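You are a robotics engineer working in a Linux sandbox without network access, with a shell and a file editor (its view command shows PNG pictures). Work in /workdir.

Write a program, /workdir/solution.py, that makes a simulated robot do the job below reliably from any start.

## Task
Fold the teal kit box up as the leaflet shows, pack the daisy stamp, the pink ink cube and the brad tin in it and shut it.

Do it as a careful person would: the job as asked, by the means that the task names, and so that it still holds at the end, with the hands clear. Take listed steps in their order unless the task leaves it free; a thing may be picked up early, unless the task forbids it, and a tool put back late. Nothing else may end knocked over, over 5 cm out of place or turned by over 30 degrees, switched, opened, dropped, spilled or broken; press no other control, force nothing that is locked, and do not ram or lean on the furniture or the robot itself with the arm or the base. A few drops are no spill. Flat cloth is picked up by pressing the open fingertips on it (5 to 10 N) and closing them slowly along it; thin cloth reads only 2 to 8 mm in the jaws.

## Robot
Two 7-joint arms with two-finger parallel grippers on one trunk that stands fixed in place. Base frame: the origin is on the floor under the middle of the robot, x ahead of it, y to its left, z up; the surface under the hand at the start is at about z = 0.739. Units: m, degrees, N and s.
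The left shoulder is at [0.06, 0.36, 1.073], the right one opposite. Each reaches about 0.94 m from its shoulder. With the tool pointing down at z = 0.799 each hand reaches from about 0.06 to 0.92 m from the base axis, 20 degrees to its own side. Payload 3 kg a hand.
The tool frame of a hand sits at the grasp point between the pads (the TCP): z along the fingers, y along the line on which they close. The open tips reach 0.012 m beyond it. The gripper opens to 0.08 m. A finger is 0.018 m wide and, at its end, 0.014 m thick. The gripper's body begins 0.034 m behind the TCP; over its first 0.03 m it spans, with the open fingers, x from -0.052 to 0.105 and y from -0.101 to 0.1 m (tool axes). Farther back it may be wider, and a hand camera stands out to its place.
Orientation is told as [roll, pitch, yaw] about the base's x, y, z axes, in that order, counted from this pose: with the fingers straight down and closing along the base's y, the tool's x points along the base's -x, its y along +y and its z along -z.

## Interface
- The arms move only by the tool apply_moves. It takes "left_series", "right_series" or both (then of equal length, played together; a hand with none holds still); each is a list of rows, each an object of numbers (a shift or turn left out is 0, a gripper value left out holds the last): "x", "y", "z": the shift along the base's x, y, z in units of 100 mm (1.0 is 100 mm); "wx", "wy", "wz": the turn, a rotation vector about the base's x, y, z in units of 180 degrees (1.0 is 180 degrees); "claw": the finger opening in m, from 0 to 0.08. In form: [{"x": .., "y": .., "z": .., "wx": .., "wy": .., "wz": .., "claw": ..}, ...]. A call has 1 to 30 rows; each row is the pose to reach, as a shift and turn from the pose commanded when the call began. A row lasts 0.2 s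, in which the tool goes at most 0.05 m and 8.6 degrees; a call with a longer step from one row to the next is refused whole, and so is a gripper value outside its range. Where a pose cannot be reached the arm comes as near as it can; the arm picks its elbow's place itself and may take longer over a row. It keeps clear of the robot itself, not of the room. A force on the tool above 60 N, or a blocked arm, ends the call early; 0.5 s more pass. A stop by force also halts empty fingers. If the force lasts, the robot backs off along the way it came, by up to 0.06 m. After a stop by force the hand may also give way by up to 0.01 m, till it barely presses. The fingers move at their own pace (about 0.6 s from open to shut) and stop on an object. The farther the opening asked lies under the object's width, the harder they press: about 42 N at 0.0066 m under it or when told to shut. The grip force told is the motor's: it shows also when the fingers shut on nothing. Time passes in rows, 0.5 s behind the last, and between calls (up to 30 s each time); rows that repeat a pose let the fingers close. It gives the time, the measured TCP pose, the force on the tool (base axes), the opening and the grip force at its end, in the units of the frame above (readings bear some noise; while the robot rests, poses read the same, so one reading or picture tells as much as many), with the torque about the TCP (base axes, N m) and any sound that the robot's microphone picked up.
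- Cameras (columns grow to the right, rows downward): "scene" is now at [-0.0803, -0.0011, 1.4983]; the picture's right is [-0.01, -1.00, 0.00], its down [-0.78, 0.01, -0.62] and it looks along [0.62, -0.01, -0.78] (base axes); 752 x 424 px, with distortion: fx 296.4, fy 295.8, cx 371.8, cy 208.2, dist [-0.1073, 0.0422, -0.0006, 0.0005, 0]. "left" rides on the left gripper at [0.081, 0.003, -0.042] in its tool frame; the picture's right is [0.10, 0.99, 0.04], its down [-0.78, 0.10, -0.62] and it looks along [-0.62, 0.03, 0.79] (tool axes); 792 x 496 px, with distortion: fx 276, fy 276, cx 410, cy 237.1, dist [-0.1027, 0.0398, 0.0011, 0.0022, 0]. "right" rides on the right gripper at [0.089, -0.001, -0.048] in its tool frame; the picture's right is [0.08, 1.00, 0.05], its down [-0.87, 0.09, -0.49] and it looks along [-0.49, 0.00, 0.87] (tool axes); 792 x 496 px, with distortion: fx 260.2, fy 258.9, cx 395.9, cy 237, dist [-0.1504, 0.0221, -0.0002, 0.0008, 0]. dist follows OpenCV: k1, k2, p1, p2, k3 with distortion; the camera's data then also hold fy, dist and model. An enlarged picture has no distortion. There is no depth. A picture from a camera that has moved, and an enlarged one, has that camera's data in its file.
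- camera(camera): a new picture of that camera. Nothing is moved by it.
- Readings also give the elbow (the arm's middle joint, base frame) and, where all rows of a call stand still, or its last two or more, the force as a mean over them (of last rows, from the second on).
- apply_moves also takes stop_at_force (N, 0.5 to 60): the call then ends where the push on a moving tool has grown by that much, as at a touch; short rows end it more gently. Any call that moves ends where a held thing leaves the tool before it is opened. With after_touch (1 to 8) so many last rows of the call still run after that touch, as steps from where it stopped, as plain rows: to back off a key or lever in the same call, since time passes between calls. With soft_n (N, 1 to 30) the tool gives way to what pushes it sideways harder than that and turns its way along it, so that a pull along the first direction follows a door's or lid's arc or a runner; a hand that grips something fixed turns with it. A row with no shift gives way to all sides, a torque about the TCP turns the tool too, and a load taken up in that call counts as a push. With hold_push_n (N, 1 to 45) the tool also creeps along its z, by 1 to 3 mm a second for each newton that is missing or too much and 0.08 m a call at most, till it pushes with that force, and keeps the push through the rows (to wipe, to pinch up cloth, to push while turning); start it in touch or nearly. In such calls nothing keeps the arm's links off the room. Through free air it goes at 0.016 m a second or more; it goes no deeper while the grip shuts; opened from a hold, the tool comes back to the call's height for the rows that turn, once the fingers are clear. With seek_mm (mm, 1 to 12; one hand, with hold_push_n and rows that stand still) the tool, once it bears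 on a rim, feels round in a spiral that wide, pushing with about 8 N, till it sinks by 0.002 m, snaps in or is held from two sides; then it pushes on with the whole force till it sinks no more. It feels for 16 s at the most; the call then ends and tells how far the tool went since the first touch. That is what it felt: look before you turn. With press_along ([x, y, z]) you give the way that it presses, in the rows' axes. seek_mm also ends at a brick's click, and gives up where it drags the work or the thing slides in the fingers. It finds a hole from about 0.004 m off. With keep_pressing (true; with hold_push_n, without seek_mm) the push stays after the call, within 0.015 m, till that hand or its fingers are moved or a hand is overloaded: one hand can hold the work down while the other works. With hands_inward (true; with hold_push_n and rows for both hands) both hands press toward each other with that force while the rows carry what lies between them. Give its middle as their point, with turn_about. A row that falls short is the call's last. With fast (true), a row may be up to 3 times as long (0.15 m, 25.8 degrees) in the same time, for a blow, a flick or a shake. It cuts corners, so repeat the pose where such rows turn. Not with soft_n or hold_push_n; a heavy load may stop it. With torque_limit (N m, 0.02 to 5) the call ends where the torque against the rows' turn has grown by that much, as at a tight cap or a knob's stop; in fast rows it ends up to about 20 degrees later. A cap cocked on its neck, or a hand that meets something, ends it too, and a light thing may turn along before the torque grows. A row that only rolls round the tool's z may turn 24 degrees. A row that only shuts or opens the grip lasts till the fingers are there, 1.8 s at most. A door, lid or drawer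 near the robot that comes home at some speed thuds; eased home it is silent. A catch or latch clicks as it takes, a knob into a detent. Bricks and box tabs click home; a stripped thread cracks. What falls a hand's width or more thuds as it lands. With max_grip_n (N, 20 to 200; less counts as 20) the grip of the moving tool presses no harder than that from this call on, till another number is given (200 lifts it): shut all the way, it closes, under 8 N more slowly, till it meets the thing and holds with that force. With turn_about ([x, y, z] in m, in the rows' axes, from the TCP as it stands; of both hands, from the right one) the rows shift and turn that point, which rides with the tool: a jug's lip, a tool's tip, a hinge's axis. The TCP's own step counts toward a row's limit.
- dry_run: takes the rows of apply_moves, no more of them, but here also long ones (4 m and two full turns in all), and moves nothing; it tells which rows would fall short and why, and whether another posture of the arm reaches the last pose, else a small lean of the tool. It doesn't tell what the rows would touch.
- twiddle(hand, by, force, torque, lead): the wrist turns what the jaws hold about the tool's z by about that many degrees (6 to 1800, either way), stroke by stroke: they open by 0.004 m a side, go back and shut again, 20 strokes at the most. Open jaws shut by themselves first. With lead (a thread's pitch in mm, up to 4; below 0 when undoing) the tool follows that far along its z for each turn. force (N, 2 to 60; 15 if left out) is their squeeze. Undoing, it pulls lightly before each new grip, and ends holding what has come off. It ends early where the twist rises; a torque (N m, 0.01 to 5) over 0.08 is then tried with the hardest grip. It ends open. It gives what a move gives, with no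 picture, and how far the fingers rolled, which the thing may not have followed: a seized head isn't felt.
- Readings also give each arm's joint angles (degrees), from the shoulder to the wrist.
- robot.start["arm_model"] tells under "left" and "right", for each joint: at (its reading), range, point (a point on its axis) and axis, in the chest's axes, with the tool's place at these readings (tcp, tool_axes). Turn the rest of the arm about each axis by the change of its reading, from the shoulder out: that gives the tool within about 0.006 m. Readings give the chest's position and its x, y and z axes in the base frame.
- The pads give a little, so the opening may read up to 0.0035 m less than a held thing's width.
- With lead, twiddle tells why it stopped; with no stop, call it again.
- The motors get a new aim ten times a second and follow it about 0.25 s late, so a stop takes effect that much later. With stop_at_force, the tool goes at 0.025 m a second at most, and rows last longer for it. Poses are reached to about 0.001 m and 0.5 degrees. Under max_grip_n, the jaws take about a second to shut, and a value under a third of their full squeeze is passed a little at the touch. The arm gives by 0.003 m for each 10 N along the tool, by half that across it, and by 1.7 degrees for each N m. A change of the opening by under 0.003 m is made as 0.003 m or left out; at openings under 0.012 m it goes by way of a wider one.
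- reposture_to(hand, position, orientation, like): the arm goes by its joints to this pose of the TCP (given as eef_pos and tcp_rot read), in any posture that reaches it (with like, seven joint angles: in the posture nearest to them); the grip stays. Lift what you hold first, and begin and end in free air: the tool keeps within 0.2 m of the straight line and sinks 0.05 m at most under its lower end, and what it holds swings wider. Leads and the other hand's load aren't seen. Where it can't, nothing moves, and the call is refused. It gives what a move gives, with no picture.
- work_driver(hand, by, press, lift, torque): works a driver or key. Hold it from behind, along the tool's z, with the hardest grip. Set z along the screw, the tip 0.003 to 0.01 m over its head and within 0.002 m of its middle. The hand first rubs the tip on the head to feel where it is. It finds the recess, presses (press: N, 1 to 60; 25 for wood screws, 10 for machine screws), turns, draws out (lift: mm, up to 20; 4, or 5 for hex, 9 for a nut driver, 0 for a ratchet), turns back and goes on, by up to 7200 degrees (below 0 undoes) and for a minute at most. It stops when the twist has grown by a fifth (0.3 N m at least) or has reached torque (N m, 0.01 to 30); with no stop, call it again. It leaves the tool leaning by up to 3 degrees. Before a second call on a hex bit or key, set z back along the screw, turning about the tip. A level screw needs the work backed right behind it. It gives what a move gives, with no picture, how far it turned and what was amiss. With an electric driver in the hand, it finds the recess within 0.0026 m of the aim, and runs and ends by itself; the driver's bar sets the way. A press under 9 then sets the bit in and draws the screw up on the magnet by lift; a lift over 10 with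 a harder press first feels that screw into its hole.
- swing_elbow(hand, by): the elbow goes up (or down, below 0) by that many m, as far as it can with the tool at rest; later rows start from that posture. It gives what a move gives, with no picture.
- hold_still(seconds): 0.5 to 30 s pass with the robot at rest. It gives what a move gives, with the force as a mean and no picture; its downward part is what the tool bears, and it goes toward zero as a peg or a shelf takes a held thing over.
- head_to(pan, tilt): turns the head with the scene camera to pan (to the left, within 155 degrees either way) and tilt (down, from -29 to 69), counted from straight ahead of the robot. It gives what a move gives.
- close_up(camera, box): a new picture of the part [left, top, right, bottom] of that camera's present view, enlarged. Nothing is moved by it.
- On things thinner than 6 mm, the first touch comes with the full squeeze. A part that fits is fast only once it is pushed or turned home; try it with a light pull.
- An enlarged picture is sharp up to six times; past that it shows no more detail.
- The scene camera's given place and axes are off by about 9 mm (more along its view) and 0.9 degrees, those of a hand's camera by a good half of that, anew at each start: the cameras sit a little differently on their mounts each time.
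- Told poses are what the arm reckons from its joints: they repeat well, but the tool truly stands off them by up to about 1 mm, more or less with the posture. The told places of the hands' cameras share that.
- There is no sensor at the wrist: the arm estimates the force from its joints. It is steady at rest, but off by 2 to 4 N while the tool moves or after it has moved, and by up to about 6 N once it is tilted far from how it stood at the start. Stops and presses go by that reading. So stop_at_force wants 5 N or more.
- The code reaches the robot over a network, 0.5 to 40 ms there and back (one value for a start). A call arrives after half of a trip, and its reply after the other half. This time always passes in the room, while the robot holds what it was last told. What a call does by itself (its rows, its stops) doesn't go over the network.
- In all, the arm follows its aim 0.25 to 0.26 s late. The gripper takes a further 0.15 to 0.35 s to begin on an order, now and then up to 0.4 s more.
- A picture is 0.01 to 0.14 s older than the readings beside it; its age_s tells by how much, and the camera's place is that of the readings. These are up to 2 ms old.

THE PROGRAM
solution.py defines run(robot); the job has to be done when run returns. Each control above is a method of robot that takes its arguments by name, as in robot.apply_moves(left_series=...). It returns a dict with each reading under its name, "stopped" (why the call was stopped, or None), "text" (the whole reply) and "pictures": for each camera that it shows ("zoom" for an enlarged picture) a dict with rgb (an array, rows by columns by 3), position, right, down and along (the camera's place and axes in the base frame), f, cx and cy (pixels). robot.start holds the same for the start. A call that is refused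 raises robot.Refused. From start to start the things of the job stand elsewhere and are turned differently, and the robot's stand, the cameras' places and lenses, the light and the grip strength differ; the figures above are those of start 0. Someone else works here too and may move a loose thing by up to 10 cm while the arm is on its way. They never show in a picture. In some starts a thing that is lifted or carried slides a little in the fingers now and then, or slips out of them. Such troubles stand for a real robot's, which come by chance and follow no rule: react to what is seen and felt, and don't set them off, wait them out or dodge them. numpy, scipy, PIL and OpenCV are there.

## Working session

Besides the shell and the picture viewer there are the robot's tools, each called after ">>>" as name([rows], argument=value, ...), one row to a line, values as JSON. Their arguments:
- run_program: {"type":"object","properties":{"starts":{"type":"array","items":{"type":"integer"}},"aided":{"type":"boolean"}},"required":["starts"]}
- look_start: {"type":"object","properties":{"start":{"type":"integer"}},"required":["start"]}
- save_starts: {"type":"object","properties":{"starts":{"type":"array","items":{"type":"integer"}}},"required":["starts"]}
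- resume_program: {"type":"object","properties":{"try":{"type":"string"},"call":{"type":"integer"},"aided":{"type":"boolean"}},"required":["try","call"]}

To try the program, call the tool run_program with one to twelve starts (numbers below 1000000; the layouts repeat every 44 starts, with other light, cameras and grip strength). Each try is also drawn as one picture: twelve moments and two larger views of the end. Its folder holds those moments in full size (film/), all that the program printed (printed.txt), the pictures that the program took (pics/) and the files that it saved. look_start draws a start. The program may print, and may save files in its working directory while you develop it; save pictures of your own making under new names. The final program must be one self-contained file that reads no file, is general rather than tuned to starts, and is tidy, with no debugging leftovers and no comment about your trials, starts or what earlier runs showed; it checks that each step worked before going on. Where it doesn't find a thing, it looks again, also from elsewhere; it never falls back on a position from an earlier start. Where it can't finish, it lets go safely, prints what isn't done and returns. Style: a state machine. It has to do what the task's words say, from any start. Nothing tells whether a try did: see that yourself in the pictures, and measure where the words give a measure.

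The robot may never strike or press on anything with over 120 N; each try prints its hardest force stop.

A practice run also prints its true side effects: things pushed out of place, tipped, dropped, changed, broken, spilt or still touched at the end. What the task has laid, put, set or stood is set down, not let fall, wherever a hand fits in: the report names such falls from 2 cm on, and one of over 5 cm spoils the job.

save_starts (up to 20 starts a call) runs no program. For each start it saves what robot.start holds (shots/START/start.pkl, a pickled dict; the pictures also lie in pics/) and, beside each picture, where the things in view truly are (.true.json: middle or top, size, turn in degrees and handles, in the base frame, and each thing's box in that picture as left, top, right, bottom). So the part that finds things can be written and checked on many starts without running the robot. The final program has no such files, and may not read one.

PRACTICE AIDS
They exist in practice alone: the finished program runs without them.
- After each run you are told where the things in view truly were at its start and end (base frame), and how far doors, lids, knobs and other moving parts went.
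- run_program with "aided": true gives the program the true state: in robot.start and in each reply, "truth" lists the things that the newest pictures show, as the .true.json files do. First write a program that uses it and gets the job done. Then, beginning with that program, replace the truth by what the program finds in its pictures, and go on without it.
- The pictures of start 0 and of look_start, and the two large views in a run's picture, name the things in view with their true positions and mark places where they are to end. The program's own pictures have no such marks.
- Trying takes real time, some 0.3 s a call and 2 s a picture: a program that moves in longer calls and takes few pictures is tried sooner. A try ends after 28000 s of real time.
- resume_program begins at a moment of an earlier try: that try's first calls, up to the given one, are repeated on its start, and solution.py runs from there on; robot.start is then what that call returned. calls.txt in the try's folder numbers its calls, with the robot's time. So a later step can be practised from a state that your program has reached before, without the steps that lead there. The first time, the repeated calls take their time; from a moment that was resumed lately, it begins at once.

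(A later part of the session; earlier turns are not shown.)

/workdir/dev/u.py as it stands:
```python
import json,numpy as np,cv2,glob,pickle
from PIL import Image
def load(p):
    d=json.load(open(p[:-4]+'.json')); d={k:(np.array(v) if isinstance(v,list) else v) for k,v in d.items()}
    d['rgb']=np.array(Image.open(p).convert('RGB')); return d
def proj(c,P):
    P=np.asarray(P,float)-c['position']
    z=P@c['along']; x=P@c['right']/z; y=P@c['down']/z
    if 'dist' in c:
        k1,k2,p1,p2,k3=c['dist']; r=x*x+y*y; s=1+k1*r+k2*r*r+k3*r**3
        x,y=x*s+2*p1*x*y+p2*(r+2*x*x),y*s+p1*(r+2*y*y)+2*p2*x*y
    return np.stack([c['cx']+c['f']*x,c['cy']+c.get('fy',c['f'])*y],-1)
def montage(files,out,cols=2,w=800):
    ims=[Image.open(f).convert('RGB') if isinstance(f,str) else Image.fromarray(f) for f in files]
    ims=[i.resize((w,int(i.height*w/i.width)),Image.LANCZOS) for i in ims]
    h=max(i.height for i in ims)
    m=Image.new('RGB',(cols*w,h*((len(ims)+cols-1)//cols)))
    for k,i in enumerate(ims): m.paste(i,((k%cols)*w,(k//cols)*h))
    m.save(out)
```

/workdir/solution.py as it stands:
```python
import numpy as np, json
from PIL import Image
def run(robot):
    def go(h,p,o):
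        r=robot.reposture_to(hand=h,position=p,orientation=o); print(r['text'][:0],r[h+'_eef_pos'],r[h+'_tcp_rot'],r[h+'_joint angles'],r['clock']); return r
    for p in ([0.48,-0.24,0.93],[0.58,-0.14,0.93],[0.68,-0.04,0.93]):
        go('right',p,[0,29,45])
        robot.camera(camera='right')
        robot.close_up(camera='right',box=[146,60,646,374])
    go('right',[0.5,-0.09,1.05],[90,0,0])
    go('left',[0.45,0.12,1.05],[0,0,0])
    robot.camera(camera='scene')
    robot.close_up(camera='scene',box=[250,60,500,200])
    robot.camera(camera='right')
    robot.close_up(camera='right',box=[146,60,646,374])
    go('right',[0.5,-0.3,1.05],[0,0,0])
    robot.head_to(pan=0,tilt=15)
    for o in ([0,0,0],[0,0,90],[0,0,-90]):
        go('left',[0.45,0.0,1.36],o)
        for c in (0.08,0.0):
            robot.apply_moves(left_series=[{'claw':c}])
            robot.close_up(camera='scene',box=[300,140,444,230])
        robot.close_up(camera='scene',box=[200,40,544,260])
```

View /tmp/a.png

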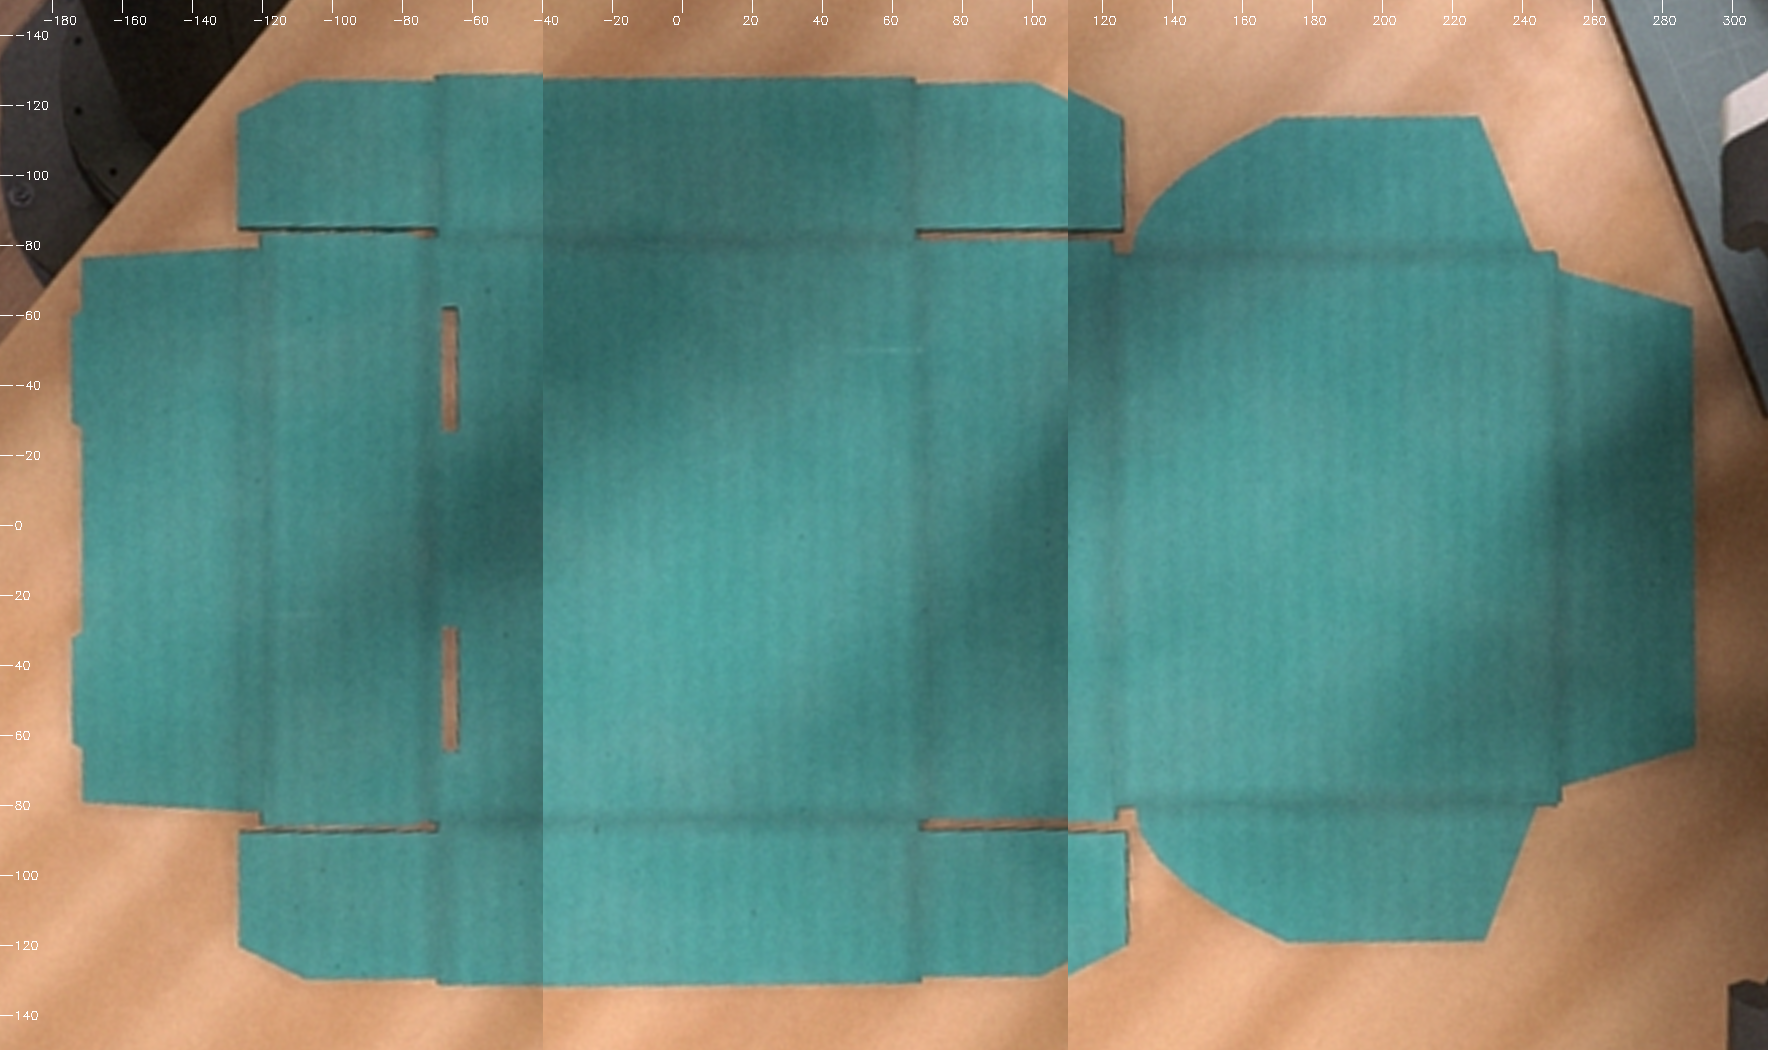

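View /tmp/b.png

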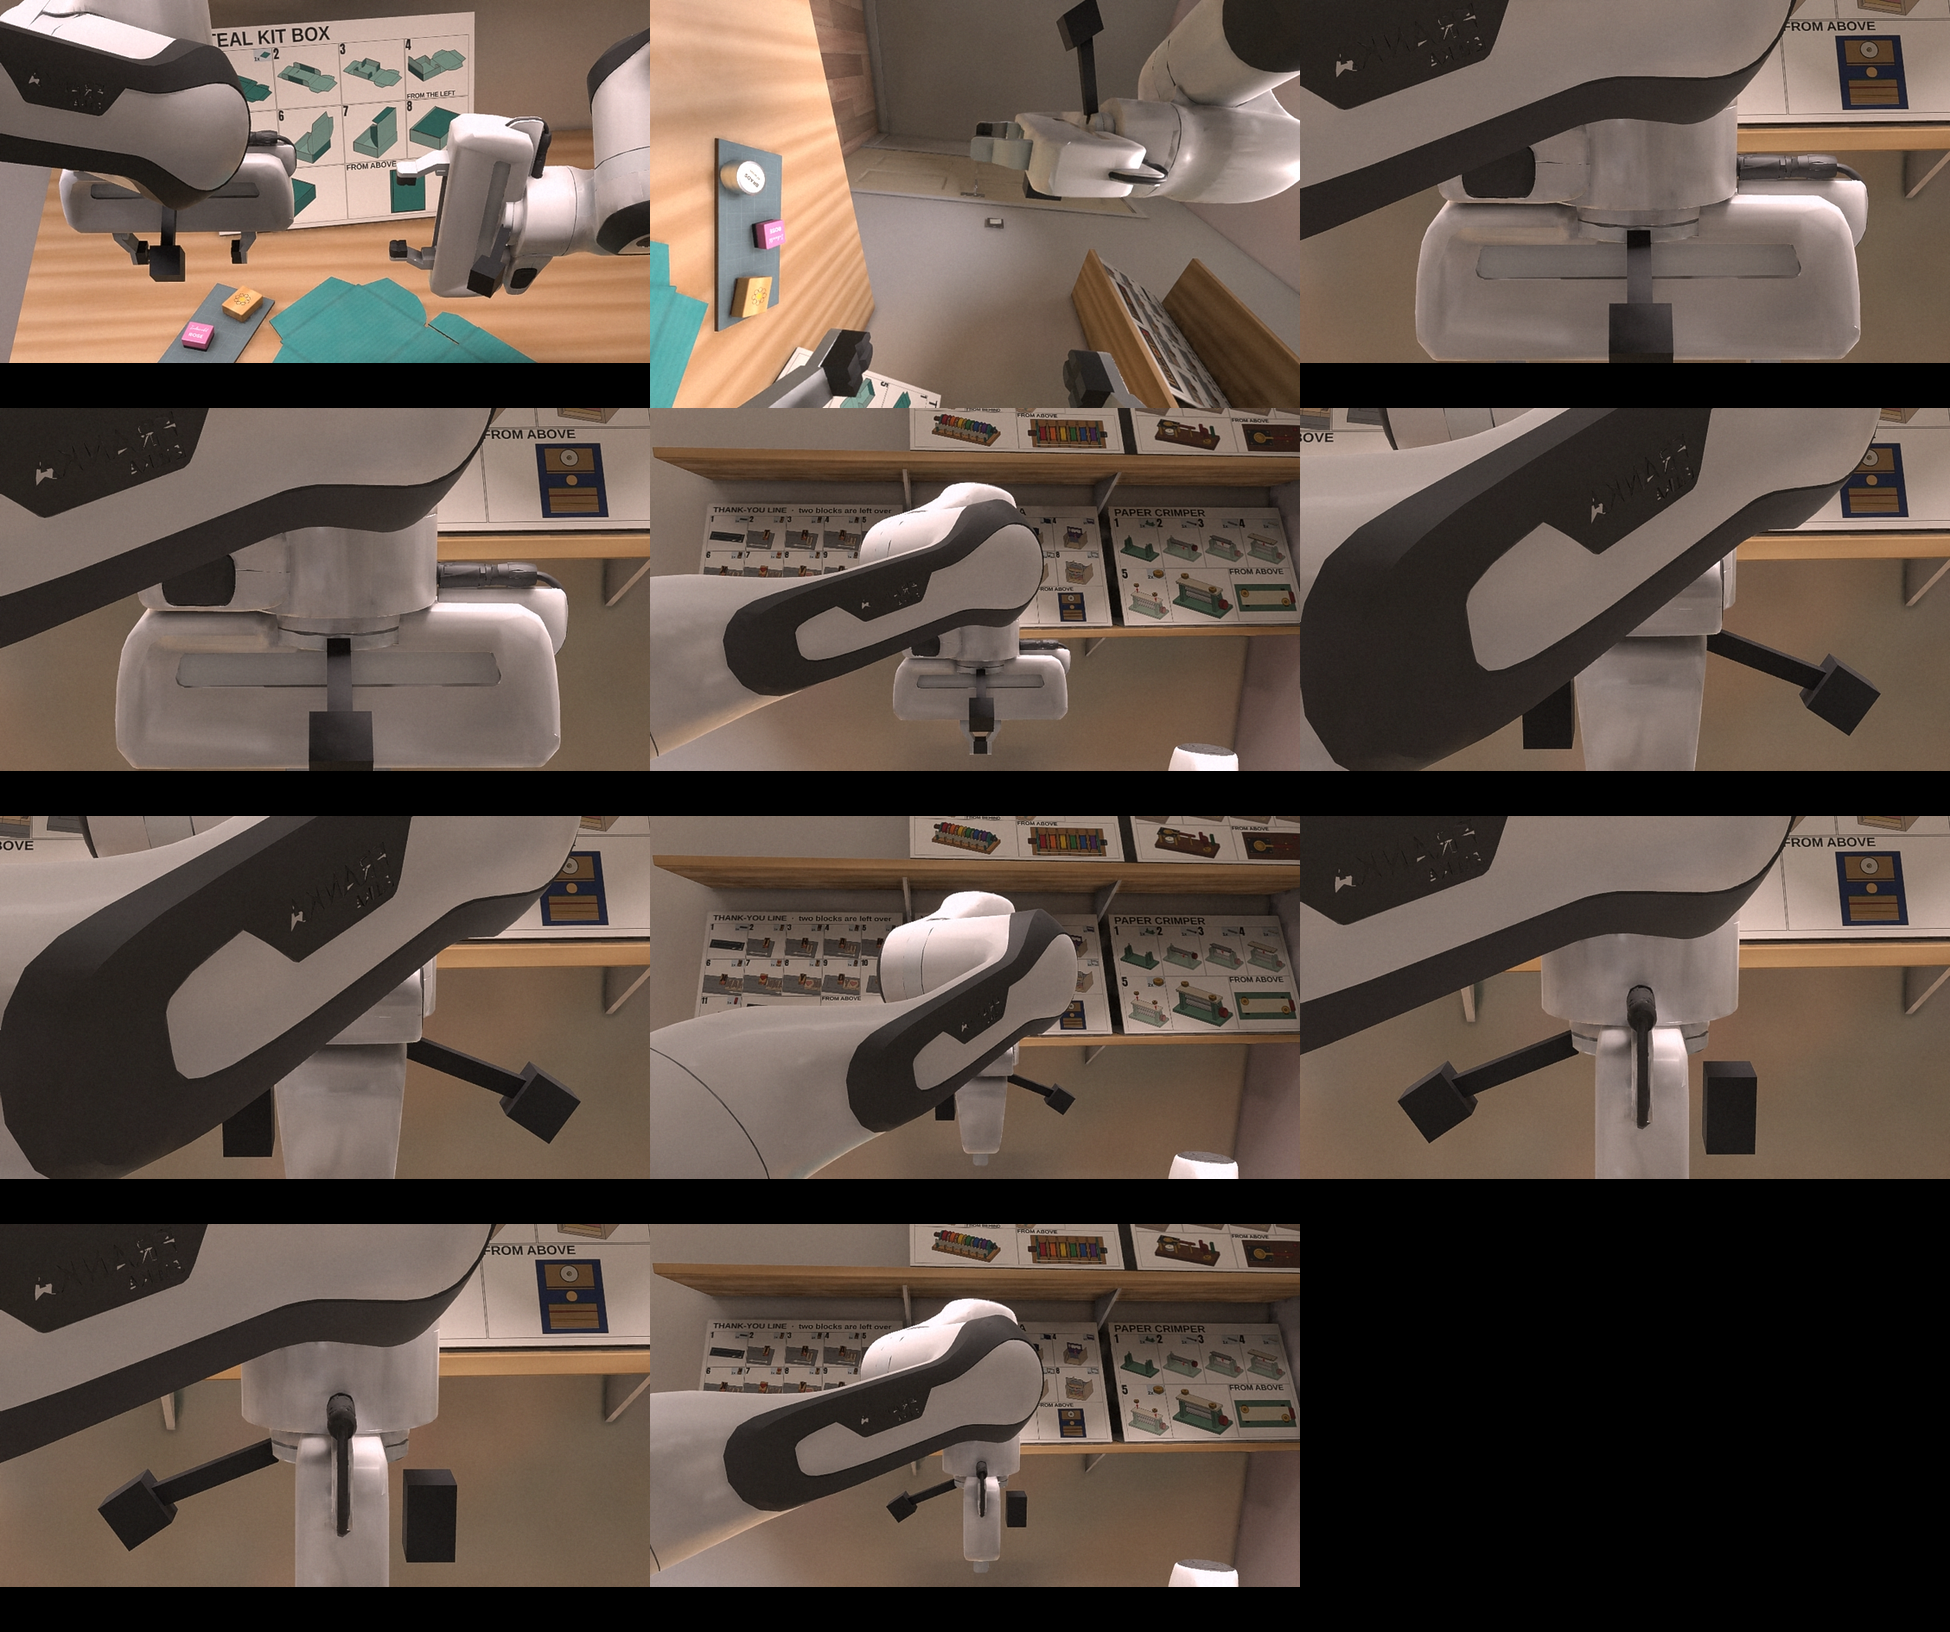

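```bash
cd /workdir
cat > dev/lib.py <<'E'
import numpy as np, json, time
from scipy.spatial.transform import Rotation as Rot
R0=np.diag([-1.,1,-1])
def rz(a): return Rot.from_euler('z',a,degrees=True).as_matrix()
def ry(a): return Rot.from_euler('y',a,degrees=True).as_matrix()
def rx(a): return Rot.from_euler('x',a,degrees=True).as_matrix()
def rpy(o): return Rot.from_euler('xyz',o,degrees=True).as_matrix()@R0
def torpy(R): return Rot.from_matrix(R@R0).as_euler('xyz',degrees=True)
def rv(R): return Rot.from_matrix(R).as_rotvec()
def sind(a): return np.sin(np.radians(a))
def cosd(a): return np.cos(np.radians(a))
SH={'right side':'RS','left side':'LS','right front ear':'RFE','left front ear':'LFE','right back ear':'RBE','left back ear':'LBE','front wall':'FW','wall top':'WT','inner wall':'IW','back wall':'BW','lid':'LID','right lid wing':'RW','left lid wing':'LW','lid flap':'FL'}
class X:
    """poses are (p in mm in the box frame with z from the table, R in the box frame)"""
    def __init__(s,robot,frame=None):
        s.r=robot; s.last=robot.start; s.T={}; s.cmd={}; s.n=0; s.take(robot.start); s.sync('left'); s.sync('right')
        s.lines=[]
        if frame: s.o=np.array(frame[0]); s.B=rz(frame[1])
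        else: s.setframe()
    def setframe(s):
        b=s.T['teal kit box']; s.o=np.array(b['centre'])-[0,0,.0015]; s.B=rz(b['yaw'])
    def take(s,r):
        if 'clock' in r: s.last=r
        s.seen=set()
        for t in r.get('truth') or []: s.T[t['name']]=t; s.seen.add(t['name'])
        return r
    def call(s,name,**k):
        s.n+=1
        return s.take(getattr(s.r,name)(**k))
    def sync(s,h): s.cmd[h]=(np.array(s.last[h+'_eef_pos']),rpy(s.last[h+'_tcp_rot']))
    def W(s,pose): return (s.o+s.B@np.asarray(pose[0],float)/1000, s.B@pose[1])
    def at(s,h): return s.B.T@(np.array(s.last[h+'_eef_pos'])-s.o)*1000
    def cm(s,h): return (s.B.T@(s.cmd[h][0]-s.o)*1000, s.B.T@s.cmd[h][1])
    def F(s,h): return s.B.T@np.array(s.last.get(h+'_mean force',s.last[h+'_ft_force']))
    def log(s,tag=''):
        a=' '.join(f"{v}={s.T['teal kit box '+k]['now']:.0f}" for k,v in SH.items() if 'teal kit box '+k in s.seen and abs(s.T['teal kit box '+k]['now'])>0.6)
        b=s.T['teal kit box']; d=s.B.T@(np.array(b['centre'])-s.o)*1000
        f=lambda v:'('+','.join(f'{x:.1f}' for x in v)+')'
        snd=[l for l in s.last['text'].split('\n') if 'sound' in l or 'hear' in l or 'short' in l]
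        bx=f"box({d[0]:.0f},{d[1]:.0f},{d[2]:.0f}) y{b['yaw']:.0f} t{b['tilt']}" if 'teal kit box' in s.seen else ''
        line=f"#{s.n} {tag} L{f(s.at('left'))} F{f(s.F('left'))} R{f(s.at('right'))} F{f(s.F('right'))} | {a} {bx} {s.last['stopped'] or ''} {snd or ''}"
        open('log.txt','a').write(line+'\n')
    def say(s,*a): open('log.txt','a').write(' '.join(str(x) for x in a)+'\n')
    def move(s,left=None,right=None,step=40,turn=8,lc=None,rc=None,**k):
        way={h:([w] if isinstance(w,tuple) else w) for h,w in (('left',left),('right',right)) if w is not None}
        claw={'left':lc,'right':rc}
        for h in claw:
            if claw[h] is not None and h not in way: way[h]=[s.cm(h)]
        N=max(len(w) for w in way.values())
        way={h:[s.cmd[h]]+[s.W(p) for p in w+[w[-1]]*(N-len(w))] for h,w in way.items()}
        rows={h:[] for h in way}
        for i in range(N):
            n=1
            for w in way.values():
                n=max(n,int(np.ceil(np.linalg.norm(w[i+1][0]-w[i][0])*1000/step-1e-6)),int(np.ceil(np.degrees(np.linalg.norm(rv(w[i+1][1]@w[i][1].T)))/turn-1e-6)))
            for h,w in way.items():
                v=rv(w[i+1][1]@w[i][1].T)
                for j in range(1,n+1): rows[h].append((w[i][0]+(w[i+1][0]-w[i][0])*j/n,Rot.from_rotvec(v*j/n).as_matrix()@w[i][1]))
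        M=len(next(iter(rows.values())))
        for a in range(0,M,30):
            kw={}
            for h in rows:
                p0,Q=s.cmd[h]; L=[]
                for p,R in rows[h][a:a+30]:
                    d=(p-p0)*10; w=rv(R@Q.T)/np.pi
                    row=dict(zip(('x','y','z','wx','wy','wz'),map(float,[*d,*w])))
                    if claw[h] is not None: row['claw']=claw[h]/1000
                    L.append(row)
                kw[h+'_series']=L
            r=s.call('apply_moves',**kw,**k)
            if r['stopped']:
                for h in rows: s.sync(h)
                return r
            for h in rows: s.cmd[h]=rows[h][a:a+30][-1]
        return r
    def rel(s,h,d,**k):
        p,R=s.cm(h); return s.move(**{h:(p+np.array(d),R)},**k)
    def repo(s,h,pose,like=None):
        p,R=s.W(pose); k={'like':list(map(float,like))} if like is not None else {}
        r=s.call('reposture_to',hand=h,position=p.tolist(),orientation=torpy(R).tolist(),**k); s.cmd[h]=(p,R); return r
    def zoom(s,c=(0,0,25),half=60):
        P=s.W((c,np.eye(3)))[0]; cam=s.scene; d=P-cam['position']; z=d@cam['along']
        u=cam['cx']+cam['f']*(d@cam['right'])/z; v=cam['cy']+cam['f']*(d@cam['down'])/z
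        return s.call('close_up',camera='scene',box=[int(u-half),int(v-half*.56),int(u+half),int(v+half*.56)])
def tool(camdir,tilt=0,roll=0):
    """camera toward azimuth camdir (box frame); tilt>0 leans the hand away from the camera side (camera rises)"""
    return rz(camdir)@ry(-tilt)@rx(roll)@np.diag([1.,-1,-1])
def P(pt,R,off=(0,0,12)):
    """pose that puts the tool point off at pt"""
    return (np.array(pt,float)-R@np.array(off,float),R)
E
cat > dev/e1.py <<'E'
def run(robot):
    x=X(robot); x.scene=robot.start['pictures']['scene']
    RL=tool(180); RR=tool(0)
    x.move(left=P((-50,0,100),RL),right=P((160,0,100),RR),lc=0,rc=50); x.log('above')
    x.move(left=P((-50,0,8),RL),right=P((160,0,5),RR)); x.log('near')
    for i in range(8):
        x.move(left=P((-50,0,7-i),RL),right=P((160,0,4-i),RR)); x.log(f'dn{4-i}')
    x.move(left=P((-50,0,-2),RL),right=P((160,0,1),RR)); x.log('hold')
    C=(-8.75,0,12)
    for d in (139,137,136,135,134):
        x.move(right=P((d,0,1),RR,C),step=5); x.log(f'in{d}')
    r=134-86.5
    for a in range(5,95,5):
        x.move(right=P((86.5+r*cosd(a)+1.5*sind(a),0,1+r*sind(a)-max(0,a-50)*.25),RR,C),step=2); x.log(f'arc{a}')
        if a in(30,90): x.zoom((60,0,25))
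    for d in (5,10,15,20,30,40,50):
        x.move(right=P((88+d,0,38),RR,C),step=3); x.log(f'back{d}')
    for t in (2,10,30): x.call('hold_still',seconds=t); x.log(f'wait{t}')
    x.zoom((60,0,25))
E
cat dev/lib.py dev/e1.py > solution.py
```

```text
(no output)
```

>>> run_program(starts=[17], aided=true)

```text
start 17: the program ran to its end; ended at 85 s after 47 calls; force stops 0; side effects: kit box is still touched; picture: runs/005_start17/film.png
truly, at the start (base frame, m): teal kit box middle [0.505, -0.032, 0.751], turned -88.0 degrees; daisy stamp middle [0.418, 0.217, 0.765], turned -20.0 degrees; teal kit box inside top [0.507, -0.032, 0.752], turned -88.0 degrees; pink ink cube middle [0.412, 0.287, 0.766], turned 36.0 degrees; brad tin middle [0.438, 0.399, 0.765], turned 20.0 degrees; teal kit box front wall middle [0.409, -0.036, 0.751], turned to -0.0 degrees (shut 90.0, open 0.0); teal kit box wall top middle [0.381, -0.038, 0.751], turned to -0.0 degrees (shut 90.0, open 0.0); teal kit box inner wall middle [0.354, -0.039, 0.751], turned to -0.0 degrees (shut 90.0, open 0.0); teal kit box right front ear middle [0.412, -0.147, 0.751], turned to -0.0 degrees (shut 90.0, open 0.0); teal kit box left front ear middle [0.403, 0.074, 0.751], turned to -0.0 degrees (shut 90.0, open 0.0); teal kit box right side middle [0.51, -0.144, 0.751], turned to 0.0 degrees (shut 90.0, open 0.0); teal kit box left side middle [0.5, 0.079, 0.751], turned to -0.0 degrees (shut 90.0, open 0.0); kit goods board middle [0.423, 0.299, 0.752], turned 165.0 degrees; teal kit box back wall middle [0.601, -0.028, 0.751], turned to -0.0 degrees (shut 90.0, open 0.0); teal kit box right back ear middle [0.605, -0.139, 0.751], turned to 0.0 degrees (shut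 90.0, open 0.0); teal kit box left back ear middle [0.596, 0.082, 0.751], turned to 0.0 degrees (shut 90.0, open 0.0)
truly, at the end (base frame, m): teal kit box middle [0.506, -0.033, 0.751], turned -88.0 degrees; daisy stamp middle [0.418, 0.217, 0.765], turned -20.0 degrees; teal kit box inside top [0.508, -0.033, 0.752], turned -88.0 degrees; pink ink cube middle [0.412, 0.287, 0.766], turned 36.0 degrees; brad tin middle [0.438, 0.399, 0.765], turned 20.0 degrees; teal kit box right side middle [0.511, -0.144, 0.751], turned to 0.7 degrees (shut 90.0, open 0.0); teal kit box left side middle [0.502, 0.078, 0.751], turned to 0.0 degrees (shut 90.0, open 0.0); teal kit box back wall middle [0.603, -0.029, 0.751], turned to 0.0 degrees (shut 90.0, open 0.0); teal kit box front wall middle [0.41, -0.037, 0.751], turned to -0.0 degrees (shut 90.0, open 0.0); teal kit box right front ear middle [0.414, -0.148, 0.751], turned to -0.0 degrees (shut 90.0, open 0.0); teal kit box left back ear middle [0.598, 0.081, 0.751], turned to 0.0 degrees (shut 90.0, open 0.0); teal kit box right back ear middle [0.607, -0.14, 0.751], turned to 0.0 degrees (shut 90.0, open 0.0); teal kit box left front ear middle [0.405, 0.074, 0.751], turned to -0.0 degrees (shut 90.0, open 0.0); teal kit box wall top middle [0.382, -0.038, 0.751], turned to -0.0 degrees (shut 90.0, open 0.0); teal kit box inner wall middle [0.355, -0.039, 0.751], turned to -0.0 degrees (shut 90.0, open 0.0); teal kit box lid middle [0.694, -0.026, 0.751], turned to -0.0 degrees (shut 90.0, open 0.0)
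truly, parts that move: teal kit box front wall turns from 90 (shut) to 0 (open) degrees: -0 at the start, -0 to -0 on the way, -0 at the end; teal kit box wall top turns from 90 (shut) to 0 (open) degrees: -0 at the start, -0 to -0 on the way, -0 at the end; teal kit box inner wall turns from 90 (shut) to 0 (open) degrees: -0 at the start, -0 to -0 on the way, -0 at the end; teal kit box right front ear turns from 90 (shut) to 0 (open) degrees: -0 at the start, -0 to -0 on the way, -0 at the end; teal kit box left front ear turns from 90 (shut) to 0 (open) degrees: -0 at the start, -0 to -0 on the way, -0 at the end; teal kit box right side turns from 90 (shut) to 0 (open) degrees: 0 at the start, 0 to 3.5 on the way, 0.7 at the end; teal kit box left side turns from 90 (shut) to 0 (open) degrees: -0 at the start, -0 to -0 on the way, 0 at the end; teal kit box back wall turns from 90 (shut) to 0 (open) degrees: -0 at the start, -0 to -0 on the way, 0 at the end
```

```bash
cd /workdir; d=$(ls -d runs/* | tail -1); ls $d; cat $d/log.txt
```

```text
calls.txt
film
film.png
log.txt
pics
printed.txt
solution.py
#1 above L(-49.5,0.0,111.8) F(-1.2,-1.1,0.0) R(160.2,-0.2,111.6) F(-0.8,0.3,-0.2) |  box(0,0,1) y-88 t0  
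#2 near L(-49.9,-0.1,20.4) F(0.2,-1.5,1.5) R(159.9,-0.2,17.3) F(0.3,0.9,-0.4) |  box(0,0,1) y-88 t0  
#3 dn4 L(-50.2,-0.0,19.1) F(-0.4,-2.9,0.9) R(159.9,-0.3,16.0) F(0.4,0.5,0.4) |  box(0,0,1) y-88 t0  
#4 dn3 L(-50.1,-0.2,18.1) F(-0.1,-2.6,1.0) R(160.1,-0.3,15.0) F(0.7,0.7,1.4) |  box(0,0,1) y-88 t0  
#5 dn2 L(-50.3,-0.1,17.0) F(-0.5,-2.5,1.2) R(159.9,-0.3,14.1) F(-0.1,-0.3,1.5) |  box(0,0,1) y-88 t0  
#6 dn1 L(-50.0,0.0,16.2) F(0.2,-2.0,1.3) R(159.8,-0.5,12.8) F(0.8,-0.7,0.9) |  box(0,0,1) y-88 t0  
#7 dn0 L(-50.1,0.0,15.2) F(-0.4,-2.0,1.4) R(159.7,-0.4,12.5) F(1.6,-0.7,2.4) |  box(0,0,1) y-88 t0  
#8 dn-1 L(-50.1,0.0,15.1) F(-0.8,-2.1,3.7) R(159.7,-0.2,12.5) F(2.2,-2.1,6.0) |  box(1,-0,1) y-88 t0  
#9 dn-2 L(-50.0,0.1,15.1) F(-1.3,-2.7,6.3) R(159.8,-0.2,12.5) F(2.6,-2.8,8.8) |  box(1,-0,1) y-88 t0  
#10 dn-3 L(-49.9,0.2,15.1) F(-1.7,-3.0,8.3) R(159.8,-0.2,12.5) F(2.5,-2.5,8.2) |  box(1,-0,1) y-88 t0  
#11 hold L(-49.6,0.5,15.1) F(-1.7,-3.4,12.4) R(159.7,-0.5,12.5) F(1.1,-0.8,1.0) |  box(1,1,1) y-88 t0  
#12 in139 L(-49.6,0.5,15.1) F(-1.2,-3.2,11.9) R(147.6,0.2,12.7) F(-0.3,-0.7,-1.2) |  box(1,1,1) y-88 t0  
#13 in137 L(-49.6,0.5,15.1) F(-1.6,-3.4,12.5) R(145.7,-0.1,12.9) F(0.0,1.1,-1.6) |  box(1,1,1) y-88 t0  
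#14 in136 L(-49.6,0.5,15.1) F(-1.6,-3.3,12.4) R(145.2,-0.3,13.1) F(1.6,1.7,-1.5) |  box(1,1,1) y-88 t0  
#15 in135 L(-49.6,0.6,15.1) F(-1.8,-3.2,12.3) R(144.8,0.0,13.2) F(4.3,0.3,-0.5) |  box(1,1,1) y-88 t0  
#16 in134 L(-50.0,0.8,15.1) F(-2.4,-2.7,12.4) R(144.4,0.3,13.2) F(5.8,0.6,-0.2) |  box(1,1,1) y-88 t0  
#17 arc5 L(-50.1,0.9,14.9) F(-3.1,-2.6,12.5) R(144.1,0.2,16.0) F(6.4,-0.2,-2.2) | RS=4 box(1,1,1) y-88 t0  
#18 arc10 L(-50.0,1.0,14.9) F(-2.5,-2.6,12.8) R(142.6,-0.2,21.5) F(0.8,0.3,0.0) | RS=1 box(1,1,1) y-88 t0  
#19 arc15 L(-49.9,1.0,14.9) F(-2.4,-2.1,12.2) R(141.4,-0.2,24.9) F(1.7,0.9,0.1) | RS=1 box(1,1,1) y-88 t0  
#20 arc20 L(-49.9,1.0,14.9) F(-2.4,-2.1,12.1) R(140.3,-0.2,29.2) F(0.8,-0.2,0.7) | RS=1 box(1,1,1) y-88 t0  
#21 arc25 L(-49.9,1.0,14.9) F(-2.3,-2.1,12.2) R(139.1,-0.2,32.6) F(1.5,1.6,-0.3) | RS=1 box(1,1,1) y-88 t0  
#22 arc30 L(-49.8,1.0,14.9) F(-2.3,-2.2,12.4) R(137.7,-0.1,36.9) F(1.5,-1.2,1.1) | RS=1 box(1,1,1) y-88 t0  
#24 arc35 L(-49.8,1.0,14.9) F(-1.8,-2.0,12.0) R(134.9,-0.2,39.9) F(-0.4,-1.1,2.1) | RS=1 box(1,1,1) y-88 t0  
#25 arc40 L(-49.8,1.1,14.9) F(-1.7,-1.9,11.7) R(132.4,-0.3,43.4) F(-0.6,1.1,0.1) | RS=1 box(1,1,1) y-88 t0  
#26 arc45 L(-49.8,1.1,14.9) F(-1.7,-2.0,11.8) R(130.0,0.6,46.8) F(-1.2,0.9,-0.1) | RS=1 box(1,1,1) y-88 t0  
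#27 arc50 L(-49.8,1.1,14.9) F(-1.8,-2.2,12.1) R(126.8,0.6,49.2) F(1.4,1.4,0.9) | RS=1 box(1,1,1) y-88 t0  
#28 arc55 L(-49.8,1.1,14.9) F(-1.8,-2.1,12.1) R(124.0,0.2,50.7) F(1.2,-0.6,0.5) | RS=1 box(1,1,1) y-88 t0  
#29 arc60 L(-49.7,1.1,14.9) F(-2.2,-2.3,12.5) R(119.7,0.2,52.2) F(0.3,1.3,-0.8) | RS=1 box(1,1,1) y-88 t0  
#30 arc65 L(-49.7,1.1,14.9) F(-1.7,-1.9,11.8) R(116.1,0.1,52.2) F(0.8,0.5,-0.6) | RS=1 box(1,1,1) y-88 t0  
#31 arc70 L(-49.7,1.1,14.9) F(-1.6,-1.8,11.8) R(112.7,0.3,52.3) F(1.6,-0.5,1.3) | RS=1 box(1,1,1) y-88 t0  
#32 arc75 L(-49.7,1.1,14.9) F(-1.6,-1.9,11.8) R(109.3,0.3,52.3) F(0.1,-0.1,0.7) | RS=1 box(1,1,1) y-88 t0  
#33 arc80 L(-49.7,1.1,14.9) F(-1.9,-2.2,12.3) R(105.2,0.3,52.8) F(0.8,-0.9,0.5) | RS=1 box(1,1,1) y-88 t0  
#34 arc85 L(-49.7,1.1,14.9) F(-1.4,-1.9,11.7) R(100.9,0.5,51.6) F(0.6,0.7,0.2) | RS=1 box(1,1,1) y-88 t0  
#35 arc90 L(-49.7,1.1,14.9) F(-2.0,-2.0,12.1) R(96.6,0.4,50.2) F(0.4,1.1,0.2) | RS=1 box(1,1,1) y-88 t0  
#37 back5 L(-49.7,1.1,14.9) F(-1.9,-2.1,12.3) R(101.6,-0.1,49.7) F(-1.6,-0.0,-1.4) | RS=1 box(1,1,1) y-88 t0  
#38 back10 L(-49.6,1.1,14.9) F(-1.8,-2.1,12.3) R(106.4,0.8,50.0) F(0.1,-0.9,0.7) | RS=1 box(1,1,1) y-88 t0  
#39 back15 L(-49.6,1.1,14.9) F(-1.8,-2.2,12.4) R(111.6,0.4,50.4) F(-0.8,1.0,-0.6) | RS=1 box(1,1,1) y-88 t0  
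#40 back20 L(-49.6,1.1,14.9) F(-1.8,-2.1,12.2) R(116.4,0.3,50.6) F(-1.2,0.7,-0.6) | RS=1 box(1,1,1) y-88 t0  
#41 back30 L(-49.6,1.1,14.9) F(-1.7,-2.0,12.0) R(126.7,0.5,49.8) F(-0.9,-0.9,-0.3) | RS=1 box(1,1,1) y-88 t0  
#42 back40 L(-49.6,1.1,14.9) F(-1.7,-2.0,12.0) R(136.5,1.0,50.8) F(0.5,-0.6,1.6) | RS=1 box(1,1,1) y-88 t0  
#43 back50 L(-49.6,1.1,14.9) F(-1.9,-2.1,12.3) R(147.1,0.8,50.2) F(0.4,1.4,0.4) | RS=1 box(1,1,1) y-88 t0  
#44 wait2 L(-49.6,1.1,14.9) F(-1.5,-2.0,12.0) R(147.0,0.8,50.2) F(0.5,1.4,0.4) | RS=1 box(1,1,1) y-88 t0  
#45 wait10 L(-49.4,1.2,15.0) F(-1.3,-2.0,12.0) R(147.0,0.8,50.2) F(0.5,1.5,0.4) | RS=1 box(1,1,1) y-88 t0  
#46 wait30 L(-49.2,1.2,15.0) F(-1.0,-1.9,11.9) R(147.0,0.8,50.2) F(0.6,1.5,0.4) | RS=1 box(1,1,1) y-88 t0  
```

```bash
cd /workdir && cat > dev/e2.py <<'E'
def run(robot):
    robot.reposture_to(hand='right',position=[0.5,-0.16,1.05],orientation=[90,0,0])
    for o in ([0,0,0],[0,0,-90]):
        r=robot.reposture_to(hand='left',position=[0.411,0.0,1.05],orientation=o)
        robot.apply_moves(left_series=[{'claw':0.01}])
        c=robot.camera(camera='right')['pictures']['right']
        d=np.array([0.411,0.0,1.065])-c['position']; z=d@c['along']; x=d@c['right']/z;y=d@c['down']/z
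        s=1+c['dist'][0]*(x*x+y*y)
        u=c['cx']+c['f']*x*s; v=c['cy']+c['f']*y*s
        robot.close_up(camera='right',box=[int(u-66),int(v-41),int(u+66),int(v+41)])
E
cp dev/e2.py solution.py
```

```text
(no output)
```

>>> run_program(starts=[17])

```text
start 17: the program crashed; ended at 8 s after 4 calls; force stops 0; side effects: none; picture: runs/006_start17/film.png
truly, at the start (base frame, m): teal kit box middle [0.505, -0.032, 0.751], turned -88.0 degrees; daisy stamp middle [0.418, 0.217, 0.765], turned -20.0 degrees; teal kit box inside top [0.507, -0.032, 0.752], turned -88.0 degrees; pink ink cube middle [0.412, 0.287, 0.766], turned 36.0 degrees; brad tin middle [0.438, 0.399, 0.765], turned 20.0 degrees; teal kit box front wall middle [0.409, -0.036, 0.751], turned to -0.0 degrees (shut 90.0, open 0.0); teal kit box wall top middle [0.381, -0.038, 0.751], turned to -0.0 degrees (shut 90.0, open 0.0); teal kit box inner wall middle [0.354, -0.039, 0.751], turned to -0.0 degrees (shut 90.0, open 0.0); teal kit box right front ear middle [0.412, -0.147, 0.751], turned to -0.0 degrees (shut 90.0, open 0.0); teal kit box left front ear middle [0.403, 0.074, 0.751], turned to -0.0 degrees (shut 90.0, open 0.0); teal kit box right side middle [0.51, -0.144, 0.751], turned to 0.0 degrees (shut 90.0, open 0.0); teal kit box left side middle [0.5, 0.079, 0.751], turned to -0.0 degrees (shut 90.0, open 0.0); kit goods board middle [0.423, 0.299, 0.752], turned 165.0 degrees; teal kit box back wall middle [0.601, -0.028, 0.751], turned to -0.0 degrees (shut 90.0, open 0.0); teal kit box right back ear middle [0.605, -0.139, 0.751], turned to 0.0 degrees (shut 90.0, open 0.0); teal kit box left back ear middle [0.596, 0.082, 0.751], turned to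 0.0 degrees (shut 90.0, open 0.0)
truly, at the end (base frame, m): teal kit box middle [0.505, -0.032, 0.751], turned -88.0 degrees; daisy stamp middle [0.418, 0.217, 0.765], turned -20.0 degrees; teal kit box inside top [0.507, -0.032, 0.752], turned -88.0 degrees; pink ink cube middle [0.412, 0.287, 0.766], turned 36.0 degrees; brad tin middle [0.438, 0.399, 0.765], turned 20.0 degrees; teal kit box right side middle [0.51, -0.144, 0.751], turned to 0.0 degrees (shut 90.0, open 0.0); teal kit box front wall middle [0.409, -0.036, 0.751], turned to -0.0 degrees (shut 90.0, open 0.0); teal kit box wall top middle [0.381, -0.038, 0.751], turned to -0.0 degrees (shut 90.0, open 0.0); teal kit box inner wall middle [0.354, -0.039, 0.751], turned to -0.0 degrees (shut 90.0, open 0.0); teal kit box left front ear middle [0.403, 0.074, 0.751], turned to -0.0 degrees (shut 90.0, open 0.0); teal kit box right front ear middle [0.412, -0.147, 0.751], turned to -0.0 degrees (shut 90.0, open 0.0); teal kit box right back ear middle [0.605, -0.139, 0.751], turned to 0.0 degrees (shut 90.0, open 0.0); teal kit box left side middle [0.5, 0.079, 0.751], turned to -0.0 degrees (shut 90.0, open 0.0); teal kit box back wall middle [0.601, -0.028, 0.751], turned to -0.0 degrees (shut 90.0, open 0.0); teal kit box left back ear middle [0.596, 0.082, 0.751], turned to 0.0 degrees (shut 90.0, open 0.0); teal kit box right lid wing middle [0.699, -0.125, 0.751], turned to 0.0 degrees (shut 90.0, open 0.0)
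truly, parts that move: teal kit box front wall turns from 90 (shut) to 0 (open) degrees: -0 at the start, -0 to -0 on the way, -0 at the end; teal kit box wall top turns from 90 (shut) to 0 (open) degrees: -0 at the start, -0 to -0 on the way, -0 at the end; teal kit box inner wall turns from 90 (shut) to 0 (open) degrees: -0 at the start, -0 to -0 on the way, -0 at the end; teal kit box right front ear turns from 90 (shut) to 0 (open) degrees: -0 at the start, -0 to -0 on the way, -0 at the end; teal kit box left front ear turns from 90 (shut) to 0 (open) degrees: -0 at the start, -0 to -0 on the way, -0 at the end; teal kit box right side turns from 90 (shut) to 0 (open) degrees: 0 at the start, 0 to 0 on the way, 0 at the end; teal kit box left side turns from 90 (shut) to 0 (open) degrees: -0 at the start, -0 to -0 on the way, -0 at the end; teal kit box back wall turns from 90 (shut) to 0 (open) degrees: -0 at the start, -0 to -0 on the way, -0 at the end
Traceback (most recent call last):
  File "solution.py", line 7, in run
    d=np.array([0.411,0.0,1.065])-c['position']; z=d@c['along']; x=d@c['right']/z;y=d@c['down']/z
      ^^
NameError: name 'np' is not defined
```

```bash
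cd /workdir; d=$(ls -d runs/* | tail -1); cat > /tmp/o.py <<E
import sys; sys.path.insert(0,'dev')
from u import *
fs=sorted(glob.glob('$d/pics/*zoom.png'))
S=9
outs=[]
for f in fs:
    Z,X=np.meshgrid(np.arange(50,-20,-1/S),np.arange(-40,40,1/S),indexing='ij')
    P=np.stack([X,0*X,Z],-1)/1000+[0.411,0,1.05]
    c=load(f);uv=proj(c,P).astype(np.float32)
    o=cv2.remap(c['rgb'],uv[...,0],uv[...,1],cv2.INTER_CUBIC)
    o=(255*(o/255)**0.6).astype(np.uint8)
    for x in range(-40,40,10): cv2.line(o,((x+40)*S,0),((x+40)*S,630),(255,255,0),1)
    for z in range(-20,50,10): cv2.line(o,(0,(50-z)*S),(720,(50-z)*S),(255,255,0),1)
    outs.append(o)
montage(outs,'/tmp/a.png',2,720)
E
python3 /tmp/o.py
```

```text
Traceback (most recent call last):
  File "/tmp/o.py", line 15, in <module>
    montage(outs,'/tmp/a.png',2,720)
    ~~~~~~~^^^^^^^^^^^^^^^^^^^^^^^^^
  File "/workdir/dev/u.py", line 16, in montage
    h=max(i.height for i in ims)
ValueError: max() iterable argument is empty
```

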